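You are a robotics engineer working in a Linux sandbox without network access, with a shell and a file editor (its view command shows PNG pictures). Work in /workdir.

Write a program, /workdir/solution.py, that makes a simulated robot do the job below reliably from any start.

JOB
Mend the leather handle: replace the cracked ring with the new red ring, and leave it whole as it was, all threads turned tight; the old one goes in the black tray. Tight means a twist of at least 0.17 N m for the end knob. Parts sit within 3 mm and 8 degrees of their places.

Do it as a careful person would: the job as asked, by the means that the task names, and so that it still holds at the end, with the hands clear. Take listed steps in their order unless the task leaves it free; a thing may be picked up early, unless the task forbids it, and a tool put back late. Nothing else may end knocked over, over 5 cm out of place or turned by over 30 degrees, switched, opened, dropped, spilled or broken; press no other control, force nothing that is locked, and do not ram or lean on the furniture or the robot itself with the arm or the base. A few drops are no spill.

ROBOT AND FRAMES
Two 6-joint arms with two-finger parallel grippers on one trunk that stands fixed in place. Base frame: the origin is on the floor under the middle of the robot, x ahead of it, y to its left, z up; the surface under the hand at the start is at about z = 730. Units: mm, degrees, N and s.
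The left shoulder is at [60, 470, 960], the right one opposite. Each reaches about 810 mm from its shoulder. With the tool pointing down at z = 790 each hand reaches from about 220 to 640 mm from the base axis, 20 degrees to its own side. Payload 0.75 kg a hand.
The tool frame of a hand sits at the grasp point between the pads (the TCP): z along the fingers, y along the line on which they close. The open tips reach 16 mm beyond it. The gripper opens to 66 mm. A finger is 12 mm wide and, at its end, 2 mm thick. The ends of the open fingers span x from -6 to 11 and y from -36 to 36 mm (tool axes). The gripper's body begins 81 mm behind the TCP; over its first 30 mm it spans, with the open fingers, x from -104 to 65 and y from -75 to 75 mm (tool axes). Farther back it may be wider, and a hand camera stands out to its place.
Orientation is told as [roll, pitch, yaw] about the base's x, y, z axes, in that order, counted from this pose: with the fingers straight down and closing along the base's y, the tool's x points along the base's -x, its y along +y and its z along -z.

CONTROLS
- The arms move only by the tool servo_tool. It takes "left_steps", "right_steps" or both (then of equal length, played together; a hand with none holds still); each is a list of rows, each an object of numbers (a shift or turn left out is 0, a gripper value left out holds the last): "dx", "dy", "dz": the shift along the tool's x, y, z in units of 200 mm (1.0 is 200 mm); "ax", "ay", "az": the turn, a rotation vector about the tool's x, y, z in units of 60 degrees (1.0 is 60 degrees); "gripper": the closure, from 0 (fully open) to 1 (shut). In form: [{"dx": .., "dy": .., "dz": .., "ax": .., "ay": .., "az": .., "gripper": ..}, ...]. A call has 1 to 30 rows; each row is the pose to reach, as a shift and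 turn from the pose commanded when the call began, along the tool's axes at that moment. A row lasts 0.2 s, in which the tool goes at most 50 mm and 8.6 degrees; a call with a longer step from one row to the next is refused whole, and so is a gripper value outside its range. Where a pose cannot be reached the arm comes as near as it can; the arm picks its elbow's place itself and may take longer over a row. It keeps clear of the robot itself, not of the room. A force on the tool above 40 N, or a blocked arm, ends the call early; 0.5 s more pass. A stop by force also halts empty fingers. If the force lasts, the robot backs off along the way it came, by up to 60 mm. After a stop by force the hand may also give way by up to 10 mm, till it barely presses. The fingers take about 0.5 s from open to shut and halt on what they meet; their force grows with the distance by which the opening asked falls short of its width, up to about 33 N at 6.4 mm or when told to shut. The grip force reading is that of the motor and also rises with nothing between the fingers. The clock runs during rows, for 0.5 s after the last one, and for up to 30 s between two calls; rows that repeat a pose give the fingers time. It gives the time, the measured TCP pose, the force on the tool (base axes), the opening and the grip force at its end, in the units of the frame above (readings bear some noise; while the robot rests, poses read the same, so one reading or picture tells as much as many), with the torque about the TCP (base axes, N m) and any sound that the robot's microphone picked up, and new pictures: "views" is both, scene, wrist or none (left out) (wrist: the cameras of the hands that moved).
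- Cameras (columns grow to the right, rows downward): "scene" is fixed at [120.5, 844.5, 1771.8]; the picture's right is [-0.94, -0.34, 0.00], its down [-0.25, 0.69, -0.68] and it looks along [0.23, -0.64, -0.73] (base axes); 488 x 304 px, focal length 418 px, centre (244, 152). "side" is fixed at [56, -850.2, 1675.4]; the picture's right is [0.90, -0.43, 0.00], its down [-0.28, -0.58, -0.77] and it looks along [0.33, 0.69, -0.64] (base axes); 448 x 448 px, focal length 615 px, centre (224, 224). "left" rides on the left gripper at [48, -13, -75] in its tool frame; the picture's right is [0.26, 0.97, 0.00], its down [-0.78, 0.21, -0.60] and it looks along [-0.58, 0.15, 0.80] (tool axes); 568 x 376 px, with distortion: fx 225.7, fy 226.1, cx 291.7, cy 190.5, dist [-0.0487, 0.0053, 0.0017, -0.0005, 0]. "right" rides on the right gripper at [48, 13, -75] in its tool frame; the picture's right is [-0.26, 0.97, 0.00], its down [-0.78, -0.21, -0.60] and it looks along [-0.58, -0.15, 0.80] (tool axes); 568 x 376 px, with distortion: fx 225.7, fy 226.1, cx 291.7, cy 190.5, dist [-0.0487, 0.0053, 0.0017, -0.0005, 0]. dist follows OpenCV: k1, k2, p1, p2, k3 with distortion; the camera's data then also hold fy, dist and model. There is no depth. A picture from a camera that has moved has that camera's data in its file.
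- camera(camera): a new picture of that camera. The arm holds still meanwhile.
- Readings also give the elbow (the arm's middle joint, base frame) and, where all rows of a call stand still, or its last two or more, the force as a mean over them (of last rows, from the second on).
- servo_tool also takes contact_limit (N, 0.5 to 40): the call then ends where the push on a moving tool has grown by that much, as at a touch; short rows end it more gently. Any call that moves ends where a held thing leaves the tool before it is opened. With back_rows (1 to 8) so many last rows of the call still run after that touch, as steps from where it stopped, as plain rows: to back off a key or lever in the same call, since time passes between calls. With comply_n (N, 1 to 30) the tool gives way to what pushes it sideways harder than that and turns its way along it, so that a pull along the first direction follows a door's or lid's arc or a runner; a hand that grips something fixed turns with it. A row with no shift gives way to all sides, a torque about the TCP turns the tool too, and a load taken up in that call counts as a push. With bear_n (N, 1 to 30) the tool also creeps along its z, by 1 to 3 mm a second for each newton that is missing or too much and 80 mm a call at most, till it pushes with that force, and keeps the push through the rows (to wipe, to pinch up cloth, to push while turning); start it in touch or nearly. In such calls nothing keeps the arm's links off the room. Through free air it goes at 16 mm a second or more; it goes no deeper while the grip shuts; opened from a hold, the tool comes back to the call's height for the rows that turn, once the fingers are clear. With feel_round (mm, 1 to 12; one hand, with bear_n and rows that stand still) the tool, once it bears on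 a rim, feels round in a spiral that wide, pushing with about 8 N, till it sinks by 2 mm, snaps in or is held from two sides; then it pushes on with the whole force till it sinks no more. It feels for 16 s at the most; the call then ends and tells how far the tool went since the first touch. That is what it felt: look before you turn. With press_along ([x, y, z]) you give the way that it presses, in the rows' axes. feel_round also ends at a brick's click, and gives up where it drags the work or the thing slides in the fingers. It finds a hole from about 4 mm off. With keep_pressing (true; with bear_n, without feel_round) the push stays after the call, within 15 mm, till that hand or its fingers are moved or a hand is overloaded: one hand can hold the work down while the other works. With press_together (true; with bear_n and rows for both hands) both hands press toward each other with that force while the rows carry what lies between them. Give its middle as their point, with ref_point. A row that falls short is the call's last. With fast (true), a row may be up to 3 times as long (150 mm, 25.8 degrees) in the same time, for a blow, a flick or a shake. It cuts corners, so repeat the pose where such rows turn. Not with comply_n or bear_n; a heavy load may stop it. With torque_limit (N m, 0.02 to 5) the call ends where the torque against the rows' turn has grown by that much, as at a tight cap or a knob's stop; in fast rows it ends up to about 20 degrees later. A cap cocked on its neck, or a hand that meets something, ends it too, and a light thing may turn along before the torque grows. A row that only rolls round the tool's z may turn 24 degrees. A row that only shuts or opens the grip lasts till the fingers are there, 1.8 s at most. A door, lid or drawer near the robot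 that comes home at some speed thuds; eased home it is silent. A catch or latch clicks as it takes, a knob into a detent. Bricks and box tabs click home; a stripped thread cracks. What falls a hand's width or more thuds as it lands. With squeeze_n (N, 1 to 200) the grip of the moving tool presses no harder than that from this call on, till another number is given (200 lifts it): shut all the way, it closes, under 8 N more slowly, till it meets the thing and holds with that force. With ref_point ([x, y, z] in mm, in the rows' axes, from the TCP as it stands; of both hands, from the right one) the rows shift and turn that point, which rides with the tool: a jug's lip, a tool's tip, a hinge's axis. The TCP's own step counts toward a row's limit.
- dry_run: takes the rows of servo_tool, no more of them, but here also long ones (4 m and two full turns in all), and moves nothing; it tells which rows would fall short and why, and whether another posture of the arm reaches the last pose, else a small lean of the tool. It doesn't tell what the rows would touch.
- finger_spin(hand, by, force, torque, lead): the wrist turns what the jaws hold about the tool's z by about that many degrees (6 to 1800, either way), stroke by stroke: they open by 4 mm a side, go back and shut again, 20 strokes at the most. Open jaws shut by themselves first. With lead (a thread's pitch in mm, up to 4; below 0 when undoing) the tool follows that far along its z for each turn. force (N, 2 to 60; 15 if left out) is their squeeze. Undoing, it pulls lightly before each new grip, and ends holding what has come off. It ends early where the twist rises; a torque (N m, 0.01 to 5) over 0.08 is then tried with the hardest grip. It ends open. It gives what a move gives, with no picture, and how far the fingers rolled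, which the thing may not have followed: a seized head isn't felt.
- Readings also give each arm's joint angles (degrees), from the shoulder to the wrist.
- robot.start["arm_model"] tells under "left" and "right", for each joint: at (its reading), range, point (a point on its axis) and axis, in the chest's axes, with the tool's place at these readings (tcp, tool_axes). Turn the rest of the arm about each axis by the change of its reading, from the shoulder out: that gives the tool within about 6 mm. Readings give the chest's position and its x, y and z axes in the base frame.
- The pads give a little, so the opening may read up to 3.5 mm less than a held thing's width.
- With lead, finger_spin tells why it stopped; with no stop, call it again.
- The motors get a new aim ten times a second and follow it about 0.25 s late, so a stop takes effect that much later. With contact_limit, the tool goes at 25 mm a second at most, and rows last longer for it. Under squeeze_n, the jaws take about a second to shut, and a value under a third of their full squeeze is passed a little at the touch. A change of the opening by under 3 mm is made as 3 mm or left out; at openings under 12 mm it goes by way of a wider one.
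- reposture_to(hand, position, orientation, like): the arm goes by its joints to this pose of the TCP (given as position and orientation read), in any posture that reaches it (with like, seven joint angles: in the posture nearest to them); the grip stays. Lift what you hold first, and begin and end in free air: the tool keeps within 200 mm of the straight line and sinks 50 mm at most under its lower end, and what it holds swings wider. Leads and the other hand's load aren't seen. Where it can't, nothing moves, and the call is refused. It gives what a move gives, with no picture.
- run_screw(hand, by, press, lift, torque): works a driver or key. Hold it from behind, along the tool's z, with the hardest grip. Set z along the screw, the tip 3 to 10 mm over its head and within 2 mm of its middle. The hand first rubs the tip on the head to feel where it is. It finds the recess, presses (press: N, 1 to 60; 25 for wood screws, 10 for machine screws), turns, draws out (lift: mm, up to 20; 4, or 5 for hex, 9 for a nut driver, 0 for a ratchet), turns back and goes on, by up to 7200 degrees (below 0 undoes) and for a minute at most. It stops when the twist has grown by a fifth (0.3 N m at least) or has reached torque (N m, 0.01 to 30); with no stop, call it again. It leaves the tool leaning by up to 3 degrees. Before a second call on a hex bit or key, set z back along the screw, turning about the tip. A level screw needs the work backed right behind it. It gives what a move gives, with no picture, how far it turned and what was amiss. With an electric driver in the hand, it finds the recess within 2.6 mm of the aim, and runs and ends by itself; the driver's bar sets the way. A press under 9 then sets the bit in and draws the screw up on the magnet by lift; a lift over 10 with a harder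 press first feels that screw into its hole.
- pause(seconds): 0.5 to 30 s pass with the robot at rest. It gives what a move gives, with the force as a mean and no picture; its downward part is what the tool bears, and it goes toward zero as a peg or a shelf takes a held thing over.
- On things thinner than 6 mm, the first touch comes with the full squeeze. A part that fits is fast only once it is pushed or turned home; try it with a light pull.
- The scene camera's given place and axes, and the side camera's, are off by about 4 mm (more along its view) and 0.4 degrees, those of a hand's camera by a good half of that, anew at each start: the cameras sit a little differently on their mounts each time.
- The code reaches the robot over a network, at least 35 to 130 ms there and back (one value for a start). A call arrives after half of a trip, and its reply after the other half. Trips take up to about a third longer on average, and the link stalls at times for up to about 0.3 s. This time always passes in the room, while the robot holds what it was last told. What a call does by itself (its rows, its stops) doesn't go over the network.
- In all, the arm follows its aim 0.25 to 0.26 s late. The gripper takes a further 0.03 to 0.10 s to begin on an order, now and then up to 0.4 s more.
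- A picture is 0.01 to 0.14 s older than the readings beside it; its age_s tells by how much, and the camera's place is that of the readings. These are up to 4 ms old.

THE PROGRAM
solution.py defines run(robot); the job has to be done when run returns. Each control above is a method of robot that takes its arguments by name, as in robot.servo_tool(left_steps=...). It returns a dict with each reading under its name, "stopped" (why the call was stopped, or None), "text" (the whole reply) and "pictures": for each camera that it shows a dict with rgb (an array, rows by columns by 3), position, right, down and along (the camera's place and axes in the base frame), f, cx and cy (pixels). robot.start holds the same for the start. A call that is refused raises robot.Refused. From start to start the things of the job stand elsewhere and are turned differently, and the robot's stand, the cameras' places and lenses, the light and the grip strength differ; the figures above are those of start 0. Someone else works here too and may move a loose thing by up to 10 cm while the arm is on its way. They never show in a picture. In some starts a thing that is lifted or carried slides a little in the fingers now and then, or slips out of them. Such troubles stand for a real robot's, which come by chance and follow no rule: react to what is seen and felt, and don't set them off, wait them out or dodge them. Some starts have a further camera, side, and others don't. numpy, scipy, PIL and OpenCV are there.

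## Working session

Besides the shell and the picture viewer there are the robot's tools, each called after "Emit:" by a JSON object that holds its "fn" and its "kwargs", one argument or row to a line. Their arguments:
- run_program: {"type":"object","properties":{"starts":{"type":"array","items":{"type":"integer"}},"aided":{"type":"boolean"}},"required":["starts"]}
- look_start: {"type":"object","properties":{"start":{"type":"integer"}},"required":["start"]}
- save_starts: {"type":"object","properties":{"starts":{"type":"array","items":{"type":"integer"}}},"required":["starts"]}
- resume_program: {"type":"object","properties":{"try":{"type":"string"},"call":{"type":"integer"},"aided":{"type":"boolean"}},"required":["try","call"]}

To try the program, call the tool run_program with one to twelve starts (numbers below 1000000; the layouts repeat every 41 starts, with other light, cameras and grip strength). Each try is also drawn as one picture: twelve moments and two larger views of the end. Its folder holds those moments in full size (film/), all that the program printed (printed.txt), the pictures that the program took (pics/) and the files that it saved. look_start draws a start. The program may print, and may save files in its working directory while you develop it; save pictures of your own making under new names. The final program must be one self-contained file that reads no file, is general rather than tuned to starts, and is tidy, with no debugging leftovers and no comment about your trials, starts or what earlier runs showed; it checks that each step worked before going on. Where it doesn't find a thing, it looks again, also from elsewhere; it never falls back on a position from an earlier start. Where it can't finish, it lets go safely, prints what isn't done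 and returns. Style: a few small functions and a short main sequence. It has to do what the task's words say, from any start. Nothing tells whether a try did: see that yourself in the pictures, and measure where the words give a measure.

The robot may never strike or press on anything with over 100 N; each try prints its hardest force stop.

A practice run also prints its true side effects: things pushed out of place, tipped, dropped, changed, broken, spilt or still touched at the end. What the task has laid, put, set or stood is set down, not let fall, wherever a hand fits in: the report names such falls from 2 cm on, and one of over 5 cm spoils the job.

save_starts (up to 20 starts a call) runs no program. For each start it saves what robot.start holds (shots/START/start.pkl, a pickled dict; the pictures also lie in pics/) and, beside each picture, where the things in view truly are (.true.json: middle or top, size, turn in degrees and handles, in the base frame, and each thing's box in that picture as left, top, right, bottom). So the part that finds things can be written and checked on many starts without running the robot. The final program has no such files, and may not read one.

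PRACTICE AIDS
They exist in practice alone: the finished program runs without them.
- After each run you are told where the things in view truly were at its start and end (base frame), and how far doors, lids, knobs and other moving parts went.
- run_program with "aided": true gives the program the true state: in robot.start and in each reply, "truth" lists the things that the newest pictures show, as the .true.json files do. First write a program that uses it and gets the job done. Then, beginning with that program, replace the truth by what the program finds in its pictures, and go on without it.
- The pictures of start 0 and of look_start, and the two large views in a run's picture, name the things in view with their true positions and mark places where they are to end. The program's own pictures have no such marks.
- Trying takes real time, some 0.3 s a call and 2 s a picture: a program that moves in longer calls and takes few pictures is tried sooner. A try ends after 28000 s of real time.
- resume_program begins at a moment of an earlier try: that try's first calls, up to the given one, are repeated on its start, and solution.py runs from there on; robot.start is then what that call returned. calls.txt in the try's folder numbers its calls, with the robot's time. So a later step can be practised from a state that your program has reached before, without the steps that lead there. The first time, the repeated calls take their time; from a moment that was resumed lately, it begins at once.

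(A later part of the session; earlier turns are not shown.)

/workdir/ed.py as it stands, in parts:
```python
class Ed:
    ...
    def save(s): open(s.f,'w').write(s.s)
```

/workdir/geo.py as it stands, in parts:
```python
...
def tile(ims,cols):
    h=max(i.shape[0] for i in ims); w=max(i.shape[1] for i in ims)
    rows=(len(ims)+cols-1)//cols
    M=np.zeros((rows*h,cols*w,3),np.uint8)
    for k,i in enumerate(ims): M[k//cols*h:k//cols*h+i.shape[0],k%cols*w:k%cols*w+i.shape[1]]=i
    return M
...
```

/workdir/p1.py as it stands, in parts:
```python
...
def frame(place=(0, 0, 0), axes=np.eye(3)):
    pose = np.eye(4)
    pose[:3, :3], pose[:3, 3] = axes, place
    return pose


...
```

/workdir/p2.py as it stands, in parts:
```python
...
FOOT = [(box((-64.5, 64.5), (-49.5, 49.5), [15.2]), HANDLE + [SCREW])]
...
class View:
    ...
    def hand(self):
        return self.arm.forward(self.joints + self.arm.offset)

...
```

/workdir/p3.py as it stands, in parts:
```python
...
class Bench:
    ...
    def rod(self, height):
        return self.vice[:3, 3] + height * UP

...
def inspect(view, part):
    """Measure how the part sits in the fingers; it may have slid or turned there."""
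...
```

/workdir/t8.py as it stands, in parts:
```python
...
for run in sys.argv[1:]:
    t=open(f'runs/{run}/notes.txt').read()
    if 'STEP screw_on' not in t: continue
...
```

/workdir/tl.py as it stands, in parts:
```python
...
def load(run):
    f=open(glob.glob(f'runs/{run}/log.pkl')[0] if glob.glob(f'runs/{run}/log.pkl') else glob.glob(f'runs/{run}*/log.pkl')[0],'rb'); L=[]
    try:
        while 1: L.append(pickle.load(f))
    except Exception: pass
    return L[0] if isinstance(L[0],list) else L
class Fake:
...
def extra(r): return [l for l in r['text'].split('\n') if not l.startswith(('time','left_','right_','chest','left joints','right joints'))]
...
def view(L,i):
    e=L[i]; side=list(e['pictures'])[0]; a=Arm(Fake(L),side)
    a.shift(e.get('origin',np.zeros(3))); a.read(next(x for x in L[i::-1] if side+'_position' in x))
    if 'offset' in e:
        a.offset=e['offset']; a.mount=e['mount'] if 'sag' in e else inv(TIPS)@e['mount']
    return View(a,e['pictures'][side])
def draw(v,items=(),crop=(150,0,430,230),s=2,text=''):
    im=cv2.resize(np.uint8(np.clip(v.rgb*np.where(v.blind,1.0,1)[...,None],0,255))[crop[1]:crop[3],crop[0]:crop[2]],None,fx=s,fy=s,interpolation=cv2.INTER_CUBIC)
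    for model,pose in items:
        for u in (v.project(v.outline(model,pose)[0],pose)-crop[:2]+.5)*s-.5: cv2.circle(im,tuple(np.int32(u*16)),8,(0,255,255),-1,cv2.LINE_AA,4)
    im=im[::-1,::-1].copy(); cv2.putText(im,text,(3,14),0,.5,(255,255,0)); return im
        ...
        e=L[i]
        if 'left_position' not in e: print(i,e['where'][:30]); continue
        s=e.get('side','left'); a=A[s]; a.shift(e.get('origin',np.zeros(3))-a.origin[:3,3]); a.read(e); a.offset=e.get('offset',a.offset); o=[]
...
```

```bash
cd /workdir && grep -E "survey|inspect|TROUBLE|STEP put|clasp" runs/015_start5/notes.txt | sed -n '1,2p;40,200p' | grep -v "clasp knob" | cut -c1-200 | head -50; echo; grep -n -A16 "take_off \['cracked" runs/015_start10/notes.txt | cut -c1-200; grep -E "^\[[0-9]{1,2}\]" runs/015_start10/notes.txt | cut -c1-220 | head -22
```

```text
[0] STEP survey [] 0.0
[38] survey [440.2  28.  730. ] -86.09129918965348 [(array([376., 308., 734.]), 0), (array([381.5, 299. , 708.1]), 114), (array([ 441.8, -275.1,  728.5]), 103)] 25 50
[348] inspect green ring [-3.9 -0.  -3.8] (0.78, array([ 0.4, -0.9, -0. ]), array([0. , 0. , 3.8])) (0.86, array([-4.3, -1.7,  6.3]), array([-4.8, 65.4,  7.6]))
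[362] inspect green ring [-3.6 -1.  -3.8] (0.66, array([-0.2,  0.1, -0. ]), array([0. , 0. , 0.7])) (0.88, array([-4.5, -0.7,  5.8]), array([-3.7, 64.8,  6. ]))
[362] TROUBLE the green ring has shifted in the fingers
[364] inspect green ring [-8.1 -1.6  2. ] (0.87, array([ 0.1, -0.2,  0. ]), array([-0. ,  0. ,  0.8])) (0.79, array([ 0.9, -0.9, -0.1]), array([-0. ,  6.1,  4.5]))
[370] STEP put_on ['green ring'] 740.5
[375] clasp green ring 24.3 [-3.5  1.8 -3.8]
[378] inspect green ring [-3.5  0.  -3.8] (0.85, array([-0.2, -0.4, -0. ]), array([0. , 0. , 5.7])) (0.92, array([ 1.7,  0.5, -3.2]), array([-0. , -1.1, -0.8]))
[388] STEP put_on ['upper cream ring'] 783.2
[395] clasp upper cream ring 24.5 [-3.2  0.9 -3.6]
[398] inspect upper cream ring [-3.2 -0.  -3.6] (0.58, array([-0.3, -1.3, -0. ]), array([0. , 0. , 3.9])) (0.74, array([-3.9, -1.9,  5. ]), array([-5. , 65.1,  8. ]))
[398] TROUBLE the upper cream ring has shifted in the fingers
[400] inspect upper cream ring [-7.1 -1.9  1.3] (0.78, array([-0., -0., -0.]), array([ 0. , -0. , -0.1])) (0.7, array([-0.4,  0.6,  0.9]), array([-0. ,  1.7, -2.8]))
[407] STEP put_on ['upper cream ring'] 819.9
[415] clasp upper cream ring 24.1 [-4.8 -0.3 -3.9]
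[418] inspect upper cream ring [-4.8 -0.  -3.9] (0.61, array([ 0.1, -0.7, -0. ]), array([-0. , -0. ,  2.4])) (0.77, array([ 2.4, -0.1, -3.5]), array([-0., -2.,  1.]))
[426] STEP put_on ['brown ring'] 861.7
[434] clasp brown ring 23.9 [-4.2 -0.4 -3.7]
[437] inspect brown ring [-4.2  0.1 -3.7] (0.52, array([-0.2, -1.5, -0. ]), array([-0. ,  0. ,  5.3])) (0.91, array([-3.1, -1.8,  3.7]), array([-4.8, 64.7,  7.6]))
[437] TROUBLE the brown ring has shifted in the fingers
[439] inspect brown ring [-7.2 -1.7  0.1] (0.9, array([ 0.1, -0.1,  0. ]), array([-0. ,  0. ,  0.6])) (0.87, array([ 0.8, -0.6, -0.3]), array([0. , 4.2, 3.3]))
[446] STEP put_on ['brown ring'] 896.1
[451] clasp brown ring 24.3 [-4.3 -0.7 -3.6]
[454] inspect brown ring [-4.3 -0.1 -3.6] (0.67, array([-0. , -0.8, -0. ]), array([0. , 0. , 0.4])) (0.9, array([-4.2, -1.4,  5.7]), array([-4. , 65.2,  6.5]))
[454] TROUBLE the brown ring has shifted in the fingers
[456] inspect brown ring [-8.4 -1.5  2.1] (0.91, array([ 0.1, -0.3,  0. ]), array([-0. ,  0. ,  1.3])) (0.87, array([ 0.7, -1. ,  0. ]), array([0. , 4.7, 4.7]))
[463] STEP put_on ['brown ring'] 928.5
[470] clasp brown ring 24.8 [-3.5 -0.4 -2. ]
[473] inspect brown ring [-3.5  0.  -2. ] (0.59, array([-0.1, -0.9, -0. ]), array([0. , 0. , 2.5])) (0.88, array([-4.1, -1.5,  5.3]), array([-4.4, 63.9,  7. ]))
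[473] TROUBLE the brown ring has shifted in the fingers
[475] inspect brown ring [-7.6 -1.5  3.3] (0.87, array([ 0.1, -0.4,  0. ]), array([-0. ,  0. ,  1.7])) (0.84, array([ 0.8, -1.1,  0. ]), array([0. , 4.8, 5.3]))
[482] STEP put_on ['brown ring'] 962.9
[487] clasp brown ring 24.1 [-4.2 -0.1 -2.6]
[490] inspect brown ring [-4.2 -0.  -2.6] (0.64, array([-0.1, -0.8, -0. ]), array([0. , 0. , 3.2])) (0.87, array([-3.5, -1.4,  4.6]), array([-4.5, 66.6,  7.3]))
[490] TROUBLE the brown ring has shifted in the fingers
[492] inspect brown ring [-7.7 -1.4  2. ] (0.89, array([ 0., -0., -0.]), array([ 0. , -0. ,  0.1])) (0.88, array([-0.1, -0.1,  0.2]), array([-0. , -0.2,  0.4]))
[501] STEP put_on ['brown ring'] 998.5
[506] clasp brown ring 23.8 [-3.7  0.3 -2. ]
[509] inspect brown ring [-3.7  0.  -2. ] (0.59, array([-0. , -0.9, -0. ]), array([0. , 0. , 1.5])) (0.91, array([-3.7, -1.5,  5. ]), array([-4.2, 63.3,  6.7]))
[509] TROUBLE the brown ring has shifted in the fingers
[511] inspect brown ring [-7.4 -1.5  3. ] (0.91, array([ 0. , -0.2, -0. ]), array([-0. ,  0. ,  1.1])) (0.89, array([ 0.6, -0.7, -0.2]), array([-0. ,  3.2,  3.4]))
[517] STEP put_on ['brown ring'] 1028.4
[523] clasp brown ring 24.8 [-3.2 -0.9 -1.6]
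[525] inspect brown ring [-3.2 -0.  -1.6] (0.64, array([-0.5, -0.6, -0. ]), array([0. , 0. , 0.5])) (0.9, array([-4.7, -1.4,  5.6]), array([-4. , 62. ,  6.4]))
[525] TROUBLE the brown ring has shifted in the fingers
[527] inspect brown ring [-7.8 -1.4  4. ] (0.9, array([ 0.1, -0.3,  0. ]), array([-0. ,  0. ,  1.1])) (0.9, array([ 0.6, -0.5, -0.3]), array([-0. ,  3.2,  2.5]))
[532] STEP put_on ['brown ring'] 1056.8
[537] clasp brown ring 23.8 [-2.7 -0.3 -0.6]
[540] inspect brown ring [-2.7 -0.  -0.6] (0.62, array([-0.4, -0.7, -0. ]), array([ 0.,  0., -0.])) (0.91, array([-5. , -1.5,  5.9]), array([-4. , 61.3,  6.3]))

80:[228] STEP take_off ['cracked ring'] 468.8
81-[235] cracked ring shows 0.12 -0.14 [-0.04, 0.06] [388.8  19.2 829.2] 0
82-[244] clasp cracked ring 24.0 [-3.9  0.  -5.4]
83-[245] TROUBLE there is no room to set the cracked ring down
84-[247] inspect cracked ring [-3.9  0.  -5.4] (0.78, array([-1.7, -0.1, -0. ]), array([-0. ,  0. , -2.1])) (0.84, array([ 0.5, -0. , -3.6]), array([-0. , -0.8,  1. ]))
85-[251] down cracked ring [ 0.2 -0.3  0.7] 0.8
86-[254] cracked ring shows 0.85 0.63 [0.24, 0.02] [284.5  72.9 730.7] 0
87:[254] STEP take_off ['cracked ring'] 547.6
88-[254] STEP discard ['cracked ring'] 547.6
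89-[260] cracked ring shows 0.89 0.82 [0.15, -0.04] [288.1  63.3 742.5] 0
90-[264] cracked ring shows 0.84 0.75 [0.18, 0.03] [286.4  62.3 742.4] 0
91-[265] clasp cracked ring 24.8 [-2.6  0.3 -6.7]
92-[268] bin 0.96 [ 382.1 -294.6  732.7] -0.91
93-[270] bin 0.96 [ 382.4 -296.   733.3] -0.85
94-[273] down cracked ring [5.2 4.1 2.8] 4.5
95-[276] cracked ring shows 0.74 0.54 [0.22, 0.05] [ 390.4 -291.5  737.8] 1
96-[278] bin 0.93 [ 383.  -296.7  732.4] -0.91
97-[278] STEP put_on ['red ring'] 556.1
98-[282] red ring shows 0.94 0.9 [1.06, -0.17] [351.9 298.7 734. ] 0
99-[285] red ring shows 0.88 0.77 [0.95, -0.23] [352.2 298.9 734. ] 0
100-[286] clasp red ring 24.1 [-2.   1.9 -5.1]
101-[289] inspect red ring [-2.   0.  -5.1] (0.88, array([-0.1, -0.4, -0. ]), array([ 0. , -0. ,  3.9])) (0.9, array([ 1. , -0.1, -1.8]), array([ 0. , -0.5,  1. ]))
102-[289] rod 0.76 0.39 [-0.4 -0.1 -0. ]
103-[296] thread red ring [ 1.  -1.3 -8.4] 0.8
[0] STEP survey [] 0.0
[10] vice [404.  30. 730.] 0.71 [384.5   6.6 734. ]
[12] sight left 0.7 [-2.1  0.7 -0.1] [-0.2  0.1 -0.3]
[14] sight left 0.85 [-1.2 -2.5  0.8] [ 0.3 -0.5 -0.1]
[16] sight left 0.77 [-0.6  0.3 -0.2] [-0.4  0.2 -0.2]
[18] sight left 0.75 [ 1.2  1.  -0.3] [ 0.1  0.7 -0.1]
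[20] sight left 0.7 [-0.3  1.7  0.6] [-0.2 -0.1  0.2]
[22] sight left 0.73 [-0.7  0.9 -0.2] [-0.2 -0.2  0.2]
[22] offsets [-0.   0.4 -0.3 -0.6  0.5 -4.3] 6 [[0.0, 0.4, 0.6], [-0.7, -1.1, 0.9], [-0.2, -0.1, 0.3], [1.0, 0.4, 0.1], [-0.4, 1.0, 0.8], [-0.5, 0.6, -0.1]]
[24] lug yaw 0.82 -1.0 [0.1 0.  0.1]
[34] sight right 0.62 [-7.4 12.5 -3. ] [ 0.6 -1.6  6.1]
[36] sight right 0.66 [-0.3 -4.1 -0.5] [1.6 0.3 5.5]
[38] sight right 0.65 [2.2 3.2 1.8] [-0.7  1.1  4.9]
[38] offsets [-0.  -0.6 -0.2 -0.2  1.6  0.7] 3 [[-0.6, 1.2, -2.5], [0.2, -1.2, -1.3], [2.1, 2.8, 0.7]]
[38] bin 0.97 [ 373.7 -277.5  726.3] -0.98
[38] survey [384.5  13.6 730. ] -86.52116339521363 [(array([354., 296., 734.]), 0), (array([360.9, 305.6, 714.3]), 114), (array([ 373.7, -277.5,  726.3]), 100)] 14 70
[38] STEP unscrew ['knob'] 57.9
[44] clasp knob 21.3 [-1.3 -1.7 -4.8]
[45] wind 139 139 -0.06 -0.07 [-0.7, 2.2, -0.4] 
[49] clasp knob 21.3 [-0.7 -1.2 -4. ]
[50] wind 140 278 -0.03 -0.08 [-4.5, 7.2, 0.1] 
[56] clasp knob 21.3 [-0.7 -1.6 -3.5]
```

```bash
cd /workdir && cat > t6.py <<'E'
import tl
from tl import *
tl.note=lambda *a:None
ims=[]
L=load('015_start10'); e=L[235]; v=view(L,235); b=Bench(Fake(L)); b.vice=e['vice']
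ims.append(draw(v,[(b.cracked.model,frame(b.rod(92))),(FOOT,b.vice)],(190,0,410,220),2))
for run,idx in (('015_start5',(437,398)),('015_start16',None)):
    L=load(run); b=Bench(Fake(L))
    for i in idx or [int(l[1:l.index(']')]) for l in open(f'runs/{run}/notes.txt') if 'shifted' in l]:
        e=L[i]; v=view(L,i); p=next(q for q in b.parts if q.name==e['part']['name']); p.held=e['part']['held']; h=p.held; inspect(v,p)
        ims.append(draw(v,[(p.model,v.hand@p.held)],(235,85,345,195),4))
save('v/a.png',tile(ims,4))
E
rm -f v/a.png; python3 t6.py; grep -B1 -A1 shifted runs/015_start16/notes.txt; grep -B8 -A12 "TROUBLE the knob" runs/015_start10/notes.txt | cut -c1-200
```

```text
[387] rod 0.81 0.51 [-0.3 -0.1 -0. ]
[387] TROUBLE the ferrule has shifted in the fingers
[389] inspect ferrule [  4.2  -2.1 -13.4] (0.66, array([-0.9, -0.5,  0. ]), array([ 0. ,  0.1, -5.5])) (0.67, array([ 2. ,  3.2, -8.8]), array([  0. ,   5.6, -17.4]))
[462] felt knob [ 6.  -5.7  0.1] 1.3
[468] inspect knob [-2.5 -0.5 -4.2] (0.71, array([0.1, 0. , 0. ]), array([-0. , -0. ,  2.1])) (0.7, array([ 0.3, -0. ,  2. ]), array([-0. , -9. ,  0.2]))
[468] rod 0.84 0.45 [ 0.1 -0.   0. ]
[476] thread knob [ 0.4 -1.2 -3.7] 0.7
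[477] seat knob 71.6 -1.3
[479] seat knob inf 1.9
[481] seat knob inf 0.1
[483] seat knob inf -0.2
[483] TROUBLE the knob does not come to rest in its place
[485] inspect knob [-2.4 -0.4 -4.2] (0.93, array([-0.6,  0.3,  0. ]), array([  0. ,   0. , -11.8])) (0.91, array([-1.3,  0.4,  0.3]), array([  0.1,   4.2, -11.6]))
[490] down knob [ 3.6 -4.5  1.5] -0.1
[493] knob shows 0.86 0.78 [0.2, 0.75] [397.1 205.1 731.5] 0
[493] STEP screw_on ['knob'] 1167.6
[495] knob shows 0.89 0.81 [0.18, 0.72] [396.8 204.9 731.5] 0
[498] knob shows 0.85 0.75 [0.14, 0.65] [396.1 205.4 731.5] 0
[500] knob shows 0.84 0.73 [0.15, 0.6] [396.1 205.5 731.5] 0
[501] clasp knob 21.1 [-1.  -0.5 -4.6]
[504] inspect knob [-1.   0.  -4.6] (0.59, array([ 0.3, -0.8, -0. ]), array([-0. , -0. , 13.4])) (0.64, array([ 1.1, -0.6,  3.7]), array([ -0.8, -22. ,  -4.5]))
[504] rod 0.87 0.41 [-0.1 -0.2  0. ]
[510] thread knob [-1.4  0.9 -2.8] -1.8
[511] felt knob [-0.6  0.7 -3.8] 3.6
```

View /workdir/v/a.png

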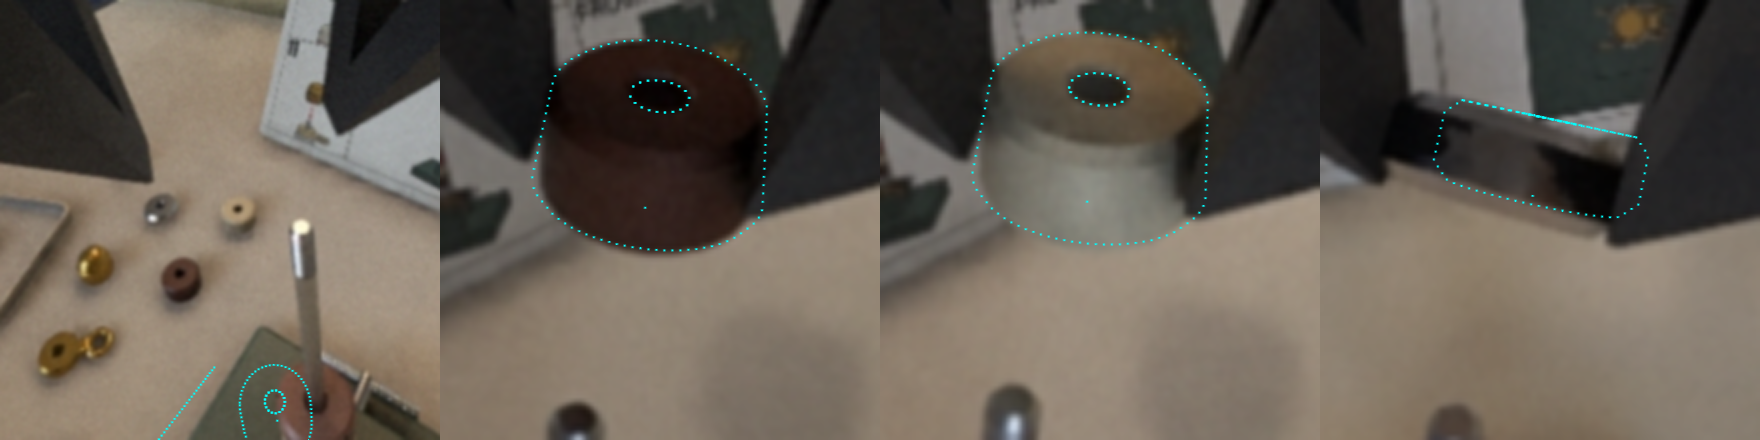

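```bash
cd /workdir && python3 tl.py 015_start10 455 484 | cut -c1-260; grep -E "^\[4[45][0-9]\]|^\[46[0-2]\]" runs/015_start10/notes.txt | cut -c1-200
```

```text
455 l 1019 settle<thread<put_on<s [390.4   6.6 930.4] -55 err [ 4.1 -4.6  1.3] F [-3  4 -2] -0.05 w 21.3
456 l 1021 settle<thread<put_on<s [388.9   8.1 931.8] -55 err [ 2.6 -3.   2.7] F [-1  2  0] -0.05 w 21.3
457 l 1023 settle<thread<put_on<s [387.9  10.3 928.4] -55 err [ 1.6 -0.8 -0.7] F [-1  4 -1] -0.03 w 21.3
458 l 1024 settle<thread<put_on<s [388.4   8.3 933.3] -54 err [ 2.1 -2.8  4.2] F [0 0 1] 0.0 w 21.3
459 l 1026 settle<thread<put_on<s [387.8  11.2 929.8] -55 err [1.5 0.1 0.7] F [-1  2 -1] -0.04 w 21.3
460 l 1028 move<press<thread<put_ [389.    9.4 925.9] -55 err [ 1.2 -1.8 10.1] F [-3  4 -1] 0.04 w 21.3 stopped in row 10 (left hand): the force on the tool changed by as muc
461 l 1034 move<press<thread<put_ [ 391.3    6.4 1007.4] -54 err [ 3.5 -4.8 91.6] F [0 0 0] -0.01 w 21.3
462 l 1056 feel<thread<put_on<scr [391.4   6.8 925.7] -53 F [-2  3  1] -0.01 w 21.1 the left tool went since the first touch: [-0.6, 0.9, 0.0]
463 l 1057 move<thread<put_on<scr [389.    9.5 949.2] -52 err [-2.4  2.7 -2.8] F [ 1 -1 -2] -0.01 w 21.1
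464 l 1059 settle<travel<thread<p [394.7  -1.3 932.8] -53 err [-2.9  3.4 -4.3] F [-3  5 -1] -0.02 w 21.1
465 l 1061 settle<travel<thread<p [395.2  -0.4 934.7] -54 err [-2.4  4.4 -2.4] F [-3  5 -2] -0.02 w 21.1
466 l 1062 settle<travel<thread<p [395.8  -1.7 935.4] -54 err [-1.8  3.  -1.7] F [-3  5 -2] 0.0 w 21.1
467 l 1064 settle<travel<thread<p [396.8  -2.7 936.8] -54 err [-0.8  2.1 -0.3] F [-2  2 -1] -0.05 w 21.1
468 look<thread<put_on<screw_on<at
469 l 1066 settle<thread<put_on<s [388.5   6.3 931.2] -54 err [ 3.9 -7.3  2. ] F [-2  3 -1] -0.04 w 21.1
470 l 1068 settle<thread<put_on<s [387.8   9.2 929.2] -55 err [ 3.2 -4.4  0.1] F [-3  4 -2] -0.03 w 21.1
471 l 1069 settle<thread<put_on<s [387.1   8.8 931.7] -54 err [ 2.5 -4.8  2.6] F [0 2 0] -0.02 w 21.1
472 l 1071 settle<thread<put_on<s [387.1  10.3 930.6] -55 err [ 2.6 -3.3  1.5] F [-1  2  0] -0.01 w 21.1
473 l 1072 settle<thread<put_on<s [385.2  12.3 929.4] -55 err [ 0.7 -1.3  0.3] F [-2  2 -1] -0.08 w 21.1
474 l 1074 settle<thread<put_on<s [384.8  13.1 926.9] -55 err [ 0.3 -0.5 -2.2] F [-2  4 -1] -0.05 w 21.1
475 l 1076 move<press<thread<put_ [385.9  11.3 920.5] -54 err [ 1.1 -1.8  7.6] F [-1  1  3] -0.02 w 21.1 stopped in row 8 (left hand): the force on the tool changed by as much
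476 l 1077 move<press<thread<put_ [385.9  11.2 921.9] -54 err [ 1.  -1.9  9. ] F [1 0 1] 0.0 w 21.1 stopped in row 1 (left hand): the force on the tool changed by as much
477 l 1083 move<press<seat<put_on [386.2  10.9 992.2] -54 err [ 0.4 -0.3 78.6] F [-3  4 -1] 0.03 w 21.1 stopped in row 8 (left hand): the force on the tool changed by as much
478 l 1105 feel<seat<put_on<screw [386.6   8.8 925.2] -55 F [-4  7  3] 0.07 w 21.1 the left tool went since the first touch: [-2.4, 2.2, -0.3]
479 l 1107 move<press<seat<put_on [389.    4.5 925.1] -55 err [ 2.4 -4.3 11.6] F [-3  4  2] 0.0 w 21.1
480 l 1125 feel<seat<put_on<screw [390.1   4.6 924.3] -54 F [-3  6  3] -0.03 w 21.1 the left tool went since the first touch: [0.3, 1.6, -0.9]
481 l 1128 move<press<seat<put_on [395.    0.7 923.6] -54 err [ 4.9 -3.9 11.3] F [-1  2  0] 0.01 w 21.1 stopped in row 9 (left hand): the force on the tool changed by as much
482 l 1146 feel<seat<put_on<screw [396.8  -5.5 912.3] -55 F [ 1 -1  9] 0.0 w 21.1 the left tool went since the first touch: [-0.1, -3.3, -0.4]
483 l 1150 move<press<seat<put_on [398.6  -8.9 968.2] -55 err [ 1.8 -3.4 67.9] F [ 1 -2  0] -0.02 w 21.1 stopped in row 3 (left hand): the force on the tool changed by as much
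484 l 1151 move<let_go<attempt [ 390.1    3.3 1054.7] -55 err [-8.5 12.2 86.5] F [-2  2 -2] 0.01 w 21.1
[444] thread knob [-22.3 -22.7   7.1] 0.4
[445] felt knob [-28.1 -26.9 -70.1] 1.8
[453] inspect knob [-2.5 -0.3 -4.2] (0.63, array([-0. , -0.1, -0. ]), array([-0. , -0. ,  3.6])) (0.67, array([ 0.1, -0.2,  1.6]), array([ 0.2, -6.6,  3.6]))
[453] rod 0.74 0.45 [ 0.1 -0.1  0. ]
[461] thread knob [ 5.9 -6.2 81.7] 0.4
[462] felt knob [ 6.  -5.7  0.1] 1.3
```

```bash
cd /workdir && python3 tl.py 015_start10 433 454 | cut -c1-200; python3 - <<'E'
from tl import *
L=load('015_start10')
for i in (443,444,460,461,476,477,483):
    e=L[i]; r=e['args']['left_steps']; print(i,len(r),[round(x['dz']*200,1) for x in r],[round(x['dx']*200,1) for x in r][-1],e['sag'],extra(e))
E
```

```text
433 l 969 settle<travel<thread<p [386.9   6.2 941.7] -52 err [-10.7  11.1   5. ] F [0 0 1] -0.03 w 21.3
434 l 971 settle<travel<thread<p [397.9  -1.8 934.3] -54 err [ 0.4  3.1 -2.4] F [ 1 -1  2] 0.01 w 21.3
435 l 973 settle<travel<thread<p [397.7  -2.7 937. ] -55 err [0.1 2.3 0.3] F [0 0 0] -0.08 w 21.3
436 look<thread<put_on<screw_on<at
437 l 975 settle<thread<put_on<s [385.6  12.1 927.5] -55 err [ 0.3 -0.3 -1.4] F [0 0 0] -0.02 w 21.3
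438 l 976 settle<thread<put_on<s [385.2  11.9 926.2] -55 err [-0.1 -0.4 -2.7] F [0 0 0] -0.01 w 21.3
439 l 978 settle<thread<put_on<s [386.3  12.  929.7] -55 err [ 1.1 -0.4  0.8] F [ 0 -1  1] 0.02 w 21.3
440 l 980 settle<thread<put_on<s [386.1  11.7 929.8] -55 err [ 0.8 -0.6  0.9] F [ 0 -1  2] -0.03 w 21.3
441 l 981 settle<thread<put_on<s [385.   12.6 930.7] -55 err [-0.3  0.2  1.8] F [1 0 1] 0.0 w 21.3
442 l 983 settle<thread<put_on<s [384.9  11.5 928.2] -54 err [-0.3 -0.8 -0.7] F [0 0 1] -0.02 w 21.3
443 l 985 move<press<thread<put_ [386.4  11.3 924.7] -54 err [ 1.5 -0.2 10.5] F [ 0 -1  0] 0.02 w 21.3 stopped in row 7 (left hand): the force on the tool changed by as much
444 l 988 move<press<thread<put_ [362.9 -10.3 932.7] -54 err [-22.  -21.8  18.5] F [1 0 0] 0.03 w 21.3
445 l 1000 feel<thread<put_on<scr [357.  -14.6 855.5] -56 F [-2  0  2] -0.12 w 21.1 the left tool went since the first touch: [-6.4, -4.0, -46.2]
446 l 1004 move<thread<put_on<scr [332.1 -28.1 883.7] -57 err [-24.9 -13.5 -68.3] F [ 0  0 -3] 0.0 w 21.3
447 l 1007 settle<travel<thread<p [372.5 -27.  879.8] -56 err [-25.  -22.3 -57.1] F [-1 -1  6] -0.09 w 21.1
448 l 1009 settle<travel<thread<p [376.7  -8.7 908.2] -55 err [-20.7  -4.  -28.7] F [-3  3  1] -0.01 w 21.3
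449 l 1011 settle<travel<thread<p [378.4  -8.6 918.1] -56 err [-19.   -3.9 -18.8] F [-2 -3 -2] 0.01 w 21.3
450 l 1012 settle<travel<thread<p [401.2   7.8 927.4] -54 err [ 3.8 12.5 -9.5] F [-1  2 -2] -0.05 w 21.3
451 l 1014 settle<travel<thread<p [398.    1.4 935.4] -54 err [ 0.5  6.2 -1.5] F [-3  5 -2] -0.04 w 21.3
452 l 1016 settle<travel<thread<p [397.4   0.7 936.8] -54 err [-0.   5.5 -0.1] F [-3  4 -2] -0.02 w 21.3
453 look<thread<put_on<screw_on<at
454 l 1018 settle<thread<put_on<s [391.2   5.1 933.3] -54 err [ 4.9 -6.   4.3] F [-2  5 -1] 0.02 w 21.3
443 10 [-4.9, -0.8, 3.3, 5.2, 7.4, 9.5, 11.5, 13.0, 14.0, 13.3] 1.7 [-3.4 -0.9  5.2  1.2 -3.8 -4. ] ["stopped in row 7 (left hand): the force on the tool changed by as much as was asked; the commanded pose now lies on the row's line, as far along as the tool got"]
444 8 [-15.2, -13.6, -11.2, -8.2, -5.2, -2.7, -1.6, -2.2] -1.8 [-3.4 -0.9  5.2  1.2 -3.8 -4. ] []
460 10 [-6.0, -2.2, 2.6, 4.5, 6.8, 9.0, 11.0, 12.6, 13.6, 12.7] -0.8 [  0.4  -0.1  16.1  -0.9 -14.4  -0.9] ["stopped in row 10 (left hand): the force on the tool changed by as much as was asked; the commanded pose now lies on the row's line, as far along as the tool got"]
461 9 [-40.5, -81.0, -83.8, -83.9, -82.0, -80.1, -78.5, -77.4, -75.1] -18.5 [  0.4  -0.1  16.1  -0.9 -14.4  -0.9] []
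476 7 [-42.7, -85.3, -88.3, -86.4, -84.6, -83.2, -81.9] -17.2 [  0.    0.4  15.9   0.  -14.9   0. ] ["stopped in row 1 (left hand): the force on the tool changed by as much as was asked; the commanded pose now lies on the row's line, as far along as the tool got"]
477 8 [-40.6, -81.2, -76.1, -72.8, -70.9, -69.2, -68.0, -68.5] -16.5 [  0.    0.4  15.9   0.  -14.9   0. ] ["stopped in row 8 (left hand): the force on the tool changed by as much as was asked; the commanded pose now lies on the row's line, as far along as the tool got"]
483 10 [-33.8, -67.7, -62.2, -59.3, -57.3, -55.1, -53.1, -51.5, -50.4, -50.9] -24.2 [  0.    0.4  15.9   0.  -14.9   0. ] ["stopped in row 3 (left hand): the force on the tool changed by as much as was asked; the commanded pose now lies on the row's line, as far along as the tool got"]
```

```bash
cd /workdir && python3 - <<'E'
from tl import *
import collections
for run in ('015_start10','015_start4','015_start16','015_start5'):
    L=load(run); last={}; print(run)
    for i,e in enumerate(L):
        if 'sag' not in e or 'left_position' not in e: continue
        s=e['side']; x=extra(e); x=[t for t in x if 'changed by as much' not in t]
        if s not in last or np.abs(e['sag']-last[s]).max()>1.0 or x:
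            print(i,s[0],e['where'].replace('send<','').replace('play<','')[:30],e['sag'],repr(e.get('stopped'))[:40],[t[:150] for t in x]); last[s]=e['sag']
E
```

```text
015_start10
1 r settle<travel<use<overlook<sur [-0.1  0.7 -0.1  0.1  0.5 -0.1] None []
2 l settle<travel<overlook<survey< [-0.   1.  -0.6  0.1  1.  -0.3] None []
25 l settle<travel<use<overlook<sur [-0.1  1.   0.5  0.2  0.7 -0.6] None []
40 l settle<travel<grip_on_rod<take [-0.5  1.4 -0.8  0.1  1.  -0.7] None []
42 l settle<travel<grip_on_rod<take [-0.   1.2  0.3 -0.2  0.7 -0.3] None []
191 l settle<travel<grip_on_rod<<gen [-0.1  2.  -2.6 -0.   2.  -0.3] None []
198 l settle<travel<set_down<park<li [ 0.   0.5 -1.   1.2  1.9 -0.9] None []
204 l settle<travel<grip_on_rod<<gen [-0.2  0.4 -0.4  0.8  0.8 -0.7] None []
205 l settle<travel<grip_on_rod<<gen [ 0.   0.5  0.3 -0.3  0.3 -0.1] None []
238 l settle<travel<grip_on_rod<<gen [-1.8 -0.4  0.8  1.3 -0.1 -1.7] None []
240 l settle<travel<grip_on_rod<<gen [-0.1  0.   0.6 -0.5  0.1  0.3] None []
280 l settle<travel<approach<pick_up [-2.4  0.3  0.9  1.6 -0.5 -2.3] None []
281 l settle<travel<approach<pick_up [-0.3  0.1 -0.4  1.6  0.4 -1.6] None []
288 l settle<travel<thread<put_on<at [ 0.1  0.   0.3  0.   0.1 -0.4] None []
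320 l feel<seat<put_on<attempt [-0.1  0.4  0.   0.1  0.4 -0.4] None ['the left tool went since the first touch: [0.3, 0.9, -1.2]']
347 l settle<travel<approach<pick_up [ 0.   0.5 -0.   1.8 -0.  -1.3] None []
354 l settle<travel<thread<put_on<at [-0.1  0.3  0.4  0.4  0.1 -0.4] None []
364 l feel<thread<put_on<attempt [-0.   0.1  0.6  0.1 -0.3 -0.2] 'stopped in row 2 (left hand): it sank a ['the left tool went since the first touch: [-1.8, 4.1, -56.2]', 'stopped in row 2 (left hand): it sank and bears again, or is held from two sides; the commanded pose is now the measured one']
374 l settle<travel<thread<put_on<at [ 0.2  0.5 -0.7 -0.1  0.9  0.4] None []
385 l settle<travel<approach<pick_up [ 0.1 -0.4  0.6  0.5  0.3  0.1] None []
393 l settle<thread<put_on<attempt [ 0.2  0.8 -0.3 -0.1  1.   0.3] None []
422 l feel<seat<put_on<attempt [-0.1  0.5  0.1  0.1  0.3 -0.1] None ['the left tool went since the first touch: [0.4, 1.5, -0.2]']
425 l settle<travel<approach<pick_up [-4.3  2.9 -1.3  4.1 -1.1 -7.7] None []
434 l settle<travel<thread<put_on<sc [-3.3 -0.9  4.9  1.3 -3.7 -3.8] None []
445 l feel<thread<put_on<screw_on<at [-3.4 -0.9  5.2  1.2 -3.8 -4. ] None ['the left tool went since the first touch: [-6.4, -4.0, -46.2]']
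448 l settle<travel<thread<put_on<sc [-0.9  0.7  9.6 -0.2 -9.8 -1.8] None []
449 l settle<travel<thread<put_on<sc [  0.4   0.1  13.8  -0.5 -12.8  -0.8] None []
450 l settle<travel<thread<put_on<sc [  1.2  -0.3  16.2  -0.2 -14.3  -0.7] None []
451 l settle<travel<thread<put_on<sc [  0.8  -1.   18.6  -0.7 -15.3  -0.6] None []
452 l settle<travel<thread<put_on<sc [  0.7  -1.6  19.8  -0.9 -15.8  -0.6] None []
454 l settle<thread<put_on<screw_on< [  0.5  -2.1  20.8  -0.9 -16.3  -0.7] None []
455 l settle<thread<put_on<screw_on< [  0.5  -1.2  18.8  -0.9 -15.2  -0.7] None []
456 l settle<thread<put_on<screw_on< [  0.5  -0.6  17.5  -1.  -14.6  -0.7] None []
458 l settle<thread<put_on<screw_on< [  0.4  -0.1  16.5  -0.9 -14.3  -0.9] None []
462 l feel<thread<put_on<screw_on<at [  0.4  -0.1  16.1  -0.9 -14.4  -0.9] None ['the left tool went since the first touch: [-0.6, 0.9, 0.0]']
465 l settle<travel<thread<put_on<sc [  0.2  -1.   18.2  -0.4 -15.7  -0.6] None []
466 l settle<travel<thread<put_on<sc [  0.1  -1.6  19.5  -0.1 -16.4  -0.5] None []
469 l settle<thread<put_on<screw_on< [ -0.   -2.5  21.4  -0.  -17.4  -0.2] None []
470 l settle<thread<put_on<screw_on< [  0.   -1.4  19.3  -0.  -16.4   0. ] None []
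471 l settle<thread<put_on<screw_on< [  0.   -0.7  18.   -0.  -15.7  -0.1] None []
473 l settle<thread<put_on<screw_on< [  0.    0.   16.4   0.1 -15.2  -0.1] None []
478 l feel<seat<put_on<screw_on<atte [  0.    0.4  15.9   0.  -14.9   0. ] None ['the left tool went since the first touch: [-2.4, 2.2, -0.3]']
480 l feel<seat<put_on<screw_on<atte [  0.    0.4  15.9   0.  -14.9   0. ] None ['the left tool went since the first touch: [0.3, 1.6, -0.9]']
482 l feel<seat<put_on<screw_on<atte [  0.    0.4  15.9   0.  -14.9   0. ] None ['the left tool went since the first touch: [-0.1, -3.3, -0.4]']
487 l settle<travel<set_down<park<le [-0.1  0.3  1.5  0.5 -1.3 -0.5] None []
488 l settle<travel<set_down<park<le [ 0.   0.1  0.6  0.5 -0.2 -0.5] None []
496 l settle<pick_up<fetch<put_on<sc [ 0.1  0.6 -0.5 -0.4  0.8  0.7] None []
503 l settle<travel<thread<put_on<sc [-0.   1.8 -2.2 -0.4  1.8  0.2] None []
511 l feel<thread<put_on<screw_on<at [-0.   1.8 -1.5 -0.3  1.2  0.1] None ['the left tool went since the first touch: [0.4, 0.5, 0.1]']
515 l settle<travel<grip_on_rod<take [-1.  -0.1  1.3  0.2 -0.4 -1.2] None []
540 l settle<grip_on_rod<take_knob<w [-1.1 -0.9  2.5  0.1 -1.3 -1.3] None []
550 l settle<grip_on_rod<take_knob<w [-1.1 -0.2  1.4  0.1 -0.6 -1.2] None []
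640 l settle<grip_on_rod<align<tight [-1.4  0.3  0.4  0.4  0.3 -1.7] None []
015_start4
1 r settle<travel<use<overlook<sur [-0.   2.  -2.9  0.   2.3 -0.5] None []
2 l settle<travel<overlook<survey< [-0.   0.7  0.1  0.1  0.4 -0. ] None []
25 r settle<travel<overlook<survey< [-0.8  1.6 -1.5  0.5  1.  -1.2] None []
111 l settle<grip_on_rod<<genexpr><s [ 0.  -0.2  0.9 -0.6 -0.7  0.1] None []
116 l move<press<set_down<park<lift_ [-0.4  0.1  0.3  0.8 -0.6 -1. ] "stopped in row 11 (left hand): the forc []
123 l settle<grip_on_rod<<genexpr><s [ 0.1  0.4  0.5 -0.7 -0.1  0.2] None []
165 l move<press<set_down<park<lift_ [-0.1  0.3  0.3  0.8 -0.  -0.7] "stopped in row 12 (left hand): the forc []
172 l settle<grip_on_rod<<genexpr><s [ 0.1  0.2  0.6 -0.4 -0.1  0.2] None []
177 l move<press<set_down<park<lift_ [ 0.2  0.3  0.4 -1.2  0.1  1.5] "stopped in row 13 (left hand): the forc []
183 l settle<grip_on_rod<<genexpr><s [-0.2  0.4  0.2  0.1  0.3 -0. ] None []
195 r settle<travel<approach<pick_up [-0.  -0.1  0.9  0.3  0.8 -0.7] None []
201 r settle<travel<bin_spot<park<di [-0.2 -0.  -0.2 -1.2  1.7  0.9] None []
206 r move<press<set_down<park<disca [-0.2 -0.4  0.3 -2.3  1.1  1.8] "stopped in row 10 (right hand): the for []
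211 r settle<travel<discard<attempt [-0.  -0.   0.3 -1.   0.4  0.8] None []
213 r settle<travel<use<approach<pic [-0.1 -0.1  0.5  0.8 -0.2 -0.8] None []
214 l settle<travel<approach<pick_up [-1.6  0.1  0.8  1.2 -0.1 -1.1] None []
215 l settle<travel<approach<pick_up [-0.1  0.1  0.1  1.8  0.5 -1.3] None []
218 l settle<travel<leads<search<pic [-1.4 -0.1  0.5  1.4 -0.  -1.2] None []
221 l settle<travel<leads<search<pic [ 0.1 -0.2  0.4 -0.1  0.1  0.2] None []
227 l settle<travel<approach<search< [-0.   0.3  0.3  1.2 -0.1 -0.9] None []
244 l feel<seat<put_on<attempt [-0.3  0.2  0.   0.5  0.3 -0.2] None ['the left tool went since the first touch: [0.7, -0.9, -70.7]']
279 l feel<seat<put_on<attempt [-0.2  0.2  0.2  0.2  0.  -0.1] 'stopped in row 2 (left hand): it sank a ['the left tool went since the first touch: [0.8, -1.1, -54.9]', 'stopped in row 2 (left hand): it sank and bears again, or is held from two sides; the commanded pose is now the measured one']
284 l settle<pick_up<fetch<put_on<at [-0.4  0.2 -0.3  0.6  1.  -1.3] None []
295 l feel<seat<put_on<attempt [-0.4  0.4 -0.1  0.2  0.7 -1. ] 'stopped in row 2 (left hand): it sank a ['the left tool went since the first touch: [1.0, -0.5, -40.9]', 'stopped in row 2 (left hand): it sank and bears again, or is held from two sides; the commanded pose is now the measured one']
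305 l settle<travel<thread<put_on<at [ 0.   0.7 -0.1  0.2  0.5  0.2] None []
346 l feel<seat<put_on<attempt [-0.1  0.4  0.1  0.  -0.1 -0.1] None ['the left tool went since the first touch: [0.3, 0.0, -0.6]']
015_start16
1 r settle<travel<use<overlook<sur [-0.   1.1 -1.   0.   1.2 -0.4] None []
2 l settle<travel<overlook<survey< [ 0.   0.8 -0.2 -0.1  0.6 -0.1] None []
173 l settle<travel<grip_on_rod<<gen [-0.1  1.4 -1.3  0.2  1.9 -0.4] None []
184 l settle<set_down<park<lift_off< [-0.3  0.5 -0.2  0.3  1.3 -0.1] None []
199 l settle<travel<grip_on_rod<<gen [-0.1  0.2  0.9 -0.1  0.1 -0.1] None []
245 l settle<set_down<park<lift_off< [-0.2  0.4 -0.1  0.5  0.7 -0.4] None []
248 r settle<travel<approach<pick_up [-0.9  1.2 -0.6  0.5  0.8 -1.4] None []
250 r settle<travel<approach<pick_up [ 0.1  0.2  1.1  0.9  0.6 -0.9] None []
259 r settle<travel<bin_spot<park<di [ 0.   0.4  0.1 -1.2  1.2  1. ] None []
268 r settle<set_down<park<discard<a [ 0.   0.3  0.5  0.4  0.2 -0.5] None []
273 l settle<travel<approach<pick_up [-1.3  0.5 -0.1  1.1  0.7 -1.1] None []
274 l settle<travel<approach<pick_up [-0.1  0.1 -0.   1.4  0.9 -1.2] None []
281 l settle<travel<thread<put_on<at [-0.2  0.5 -1.   0.8  1.4 -0.7] None []
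293 l settle<pick_up<fetch<put_on<at [ 0.  -0.4  0.7  0.  -0.1  0.6] None []
309 l settle<travel<approach<pick_up [-0.2  0.3 -0.1  1.8  0.2 -1.2] None []
316 l settle<travel<thread<put_on<at [-0.2  0.8 -0.9  0.1  0.8 -0.5] None []
325 l feel<thread<put_on<attempt [-0.4  0.6 -0.5  0.4  0.7 -0.7] None ['the left tool went since the first touch: [-0.5, 1.2, -57.9]']
352 l grip<clasp<pick_up<fetch<put_o [-0.2 -0.1 -0.   1.4  0.4 -1.4] None []
354 l settle<travel<thread<put_on<at [-0.2  0.   0.1  0.4  0.3 -0.8] None []
366 l settle<travel<approach<pick_up [-0.1 -0.8  0.7  0.2  1.7  0.1] None []
373 l settle<travel<thread<put_on<at [-0.   0.2 -1.  -0.1  1.9  0.5] None []
383 l feel<thread<put_on<attempt [-0.   0.2 -0.8 -0.1  2.1  0.4] 'stopped in row 2 (left hand): it sank a ['the left tool went since the first touch: [3.1, -3.0, -8.5]', 'stopped in row 2 (left hand): it sank and bears again, or is held from two sides; the commanded pose is now the measured one']
388 l move<let_go<attempt [-0.1  0.3 -0.   0.1  0.7 -0.1] None []
391 l settle<travel<set_down<park<le [-0.1  0.2  0.   0.  -0.4  0.4] None []
398 l settle<pick_up<fetch<put_on<at [-0.1  0.2  0.2  0.9 -0.2 -0.8] None []
421 l settle<travel<thread<put_on<at [-0.1  0.5 -0.3 -0.1  0.5  0.1] None []
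432 l feel<seat<put_on<attempt [-0.1  0.5 -0.   0.1  0.2 -0.1] None ['the left tool went since the first touch: [-0.9, 0.0, -0.8]']
435 l settle<travel<approach<pick_up [ 0.8 -0.   1.6  0.6 -1.4  0.5] None []
442 l settle<travel<thread<put_on<sc [ 0.8 -0.9  3.  -0.  -1.6  0.7] None []
451 l feel<thread<put_on<screw_on<at [ 0.7 -0.9  3.2  0.1 -1.9  0.7] 'stopped in row 2 (left hand): it sank a ['the left tool went since the first touch: [-4.2, 0.4, -5.7]', 'stopped in row 2 (left hand): it sank and bears again, or is held from two sides; the commanded pose is now the measured one']
455 l settle<travel<grip_on_rod<take [-0.1 -0.5  1.5  0.2 -0.9  0.2] None []
467 l settle<grip_on_rod<take_knob<w [-0.1 -0.   0.5 -0.1 -0.5  0.1] None []
015_start5
1 r settle<travel<use<overlook<sur [-0.   0.8 -0.2  0.   0.6 -0.3] None []
2 l settle<travel<overlook<survey< [-0.   1.1 -0.7  0.   1.1 -0.1] None []
137 l settle<grip_on_rod<take_knob<w [ 0.2  0.9  0.5 -0.3  0.4  0.5] None []
177 l settle<grip_on_rod<take_knob<w [ 0.1  1.5 -0.5 -0.2  1.1  0.5] None []
187 l move<press<set_down<park<lift_ [ 0.1  0.8  0.2  1.2  0.9 -1.1] "stopped in row 14 (left hand): the forc []
191 l settle<set_down<park<lift_off< [0.1 0.4 0.1 0.2 0.5 0.1] None []
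206 l settle<travel<grip_on_rod<<gen [-0.3  1.2 -1.3  0.2  1.8  0.4] None []
212 l settle<travel<set_down<park<li [ 0.1 -0.1 -0.3  1.9  1.7 -1.7] None []
219 l settle<travel<grip_on_rod<<gen [-0.1  0.2  0.8  0.3  0.2  0. ] None []
247 l grip<clasp<grip_on_rod<<genexp [-0.   0.6  0.1 -0.8  0.2  0.6] None []
250 l move<press<set_down<park<lift_ [-0.   0.2  0.3  1.  -0.4 -0.8] "stopped in row 12 (left hand): the forc []
258 l settle<grip_on_rod<<genexpr><s [-0.1  0.4  0.4 -0.   0.2 -0. ] None []
287 r move<press<set_down<park<lift_ [ 0.1  0.1  0.2 -0.7  0.8  0.7] "stopped in row 11 (right hand): the for []
294 r settle<travel<use<approach<pic [-0.3  0.3  0.3  0.6  0.1 -0.7] None []
307 l settle<thread<put_on<attempt [-0.2  0.7  0.1 -1.2  0.5  0.5] None []
317 l settle<travel<approach<pick_up [-0.1  0.3  0.   2.1  0.6 -1.6] None []
326 l settle<travel<thread<put_on<at [-0.2  0.1  0.1  0.5  0.1 -0.3] None []
341 l settle<pick_up<fetch<put_on<at [-0.   0.2 -0.   1.5 -0.  -1.5] None []
347 l settle<travel<thread<put_on<at [-0.2  0.2  0.1  0.2  0.1 -0.3] None []
356 l feel<thread<put_on<attempt [-0.   0.   0.3 -0.   0.1  0. ] None ['the left tool went since the first touch: [2.6, -2.5, -0.2]']
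359 l settle<travel<thread<put_on<at [-0.1  1.6 -0.8  0.1  0.1 -0.1] None []
361 l settle<travel<thread<put_on<at [-0.1  2.6 -1.5  0.2  0.1 -0.2] None []
367 l move<press<set_down<park<let_g [ 0.5  2.9 -1.9  1.2 -0.2 -0.9] None []
381 l settle<thread<put_on<attempt [-0.1  2.7 -1.4  0.2 -0.2 -0.1] None []
386 l feel<seat<put_on<attempt [-0.   2.6 -1.2  0.1 -0.4  0. ] None ['the left tool went since the first touch: [0.4, 0.0, -54.8]']
390 l settle<travel<approach<pick_up [ 0.2  0.6 -0.7 -0.5  1.1  0.9] None []
399 l move<let_go<attempt [-0.1  0.9 -1.2  0.   1.4 -0.2] None []
403 l move<press<set_down<park<let_g [ 0.   0.1 -0.3  1.   0.2 -0.8] "stopped in row 15 (left hand): the forc []
411 l settle<pick_up<fetch<put_on<at [ 0.   0.3  0.  -0.4  0.5  0.3] None []
487 l grip<clasp<pick_up<fetch<put_o [-0.2  0.1  0.   0.9  0.3 -0.4] None []
494 l settle<travel<set_down<park<le [-0.1  0.1  0.3 -0.7 -0.   1.1] None []
504 l settle<pick_up<fetch<put_on<at [-0.1  0.3 -0.1  0.3  0.4 -0. ] None []
```

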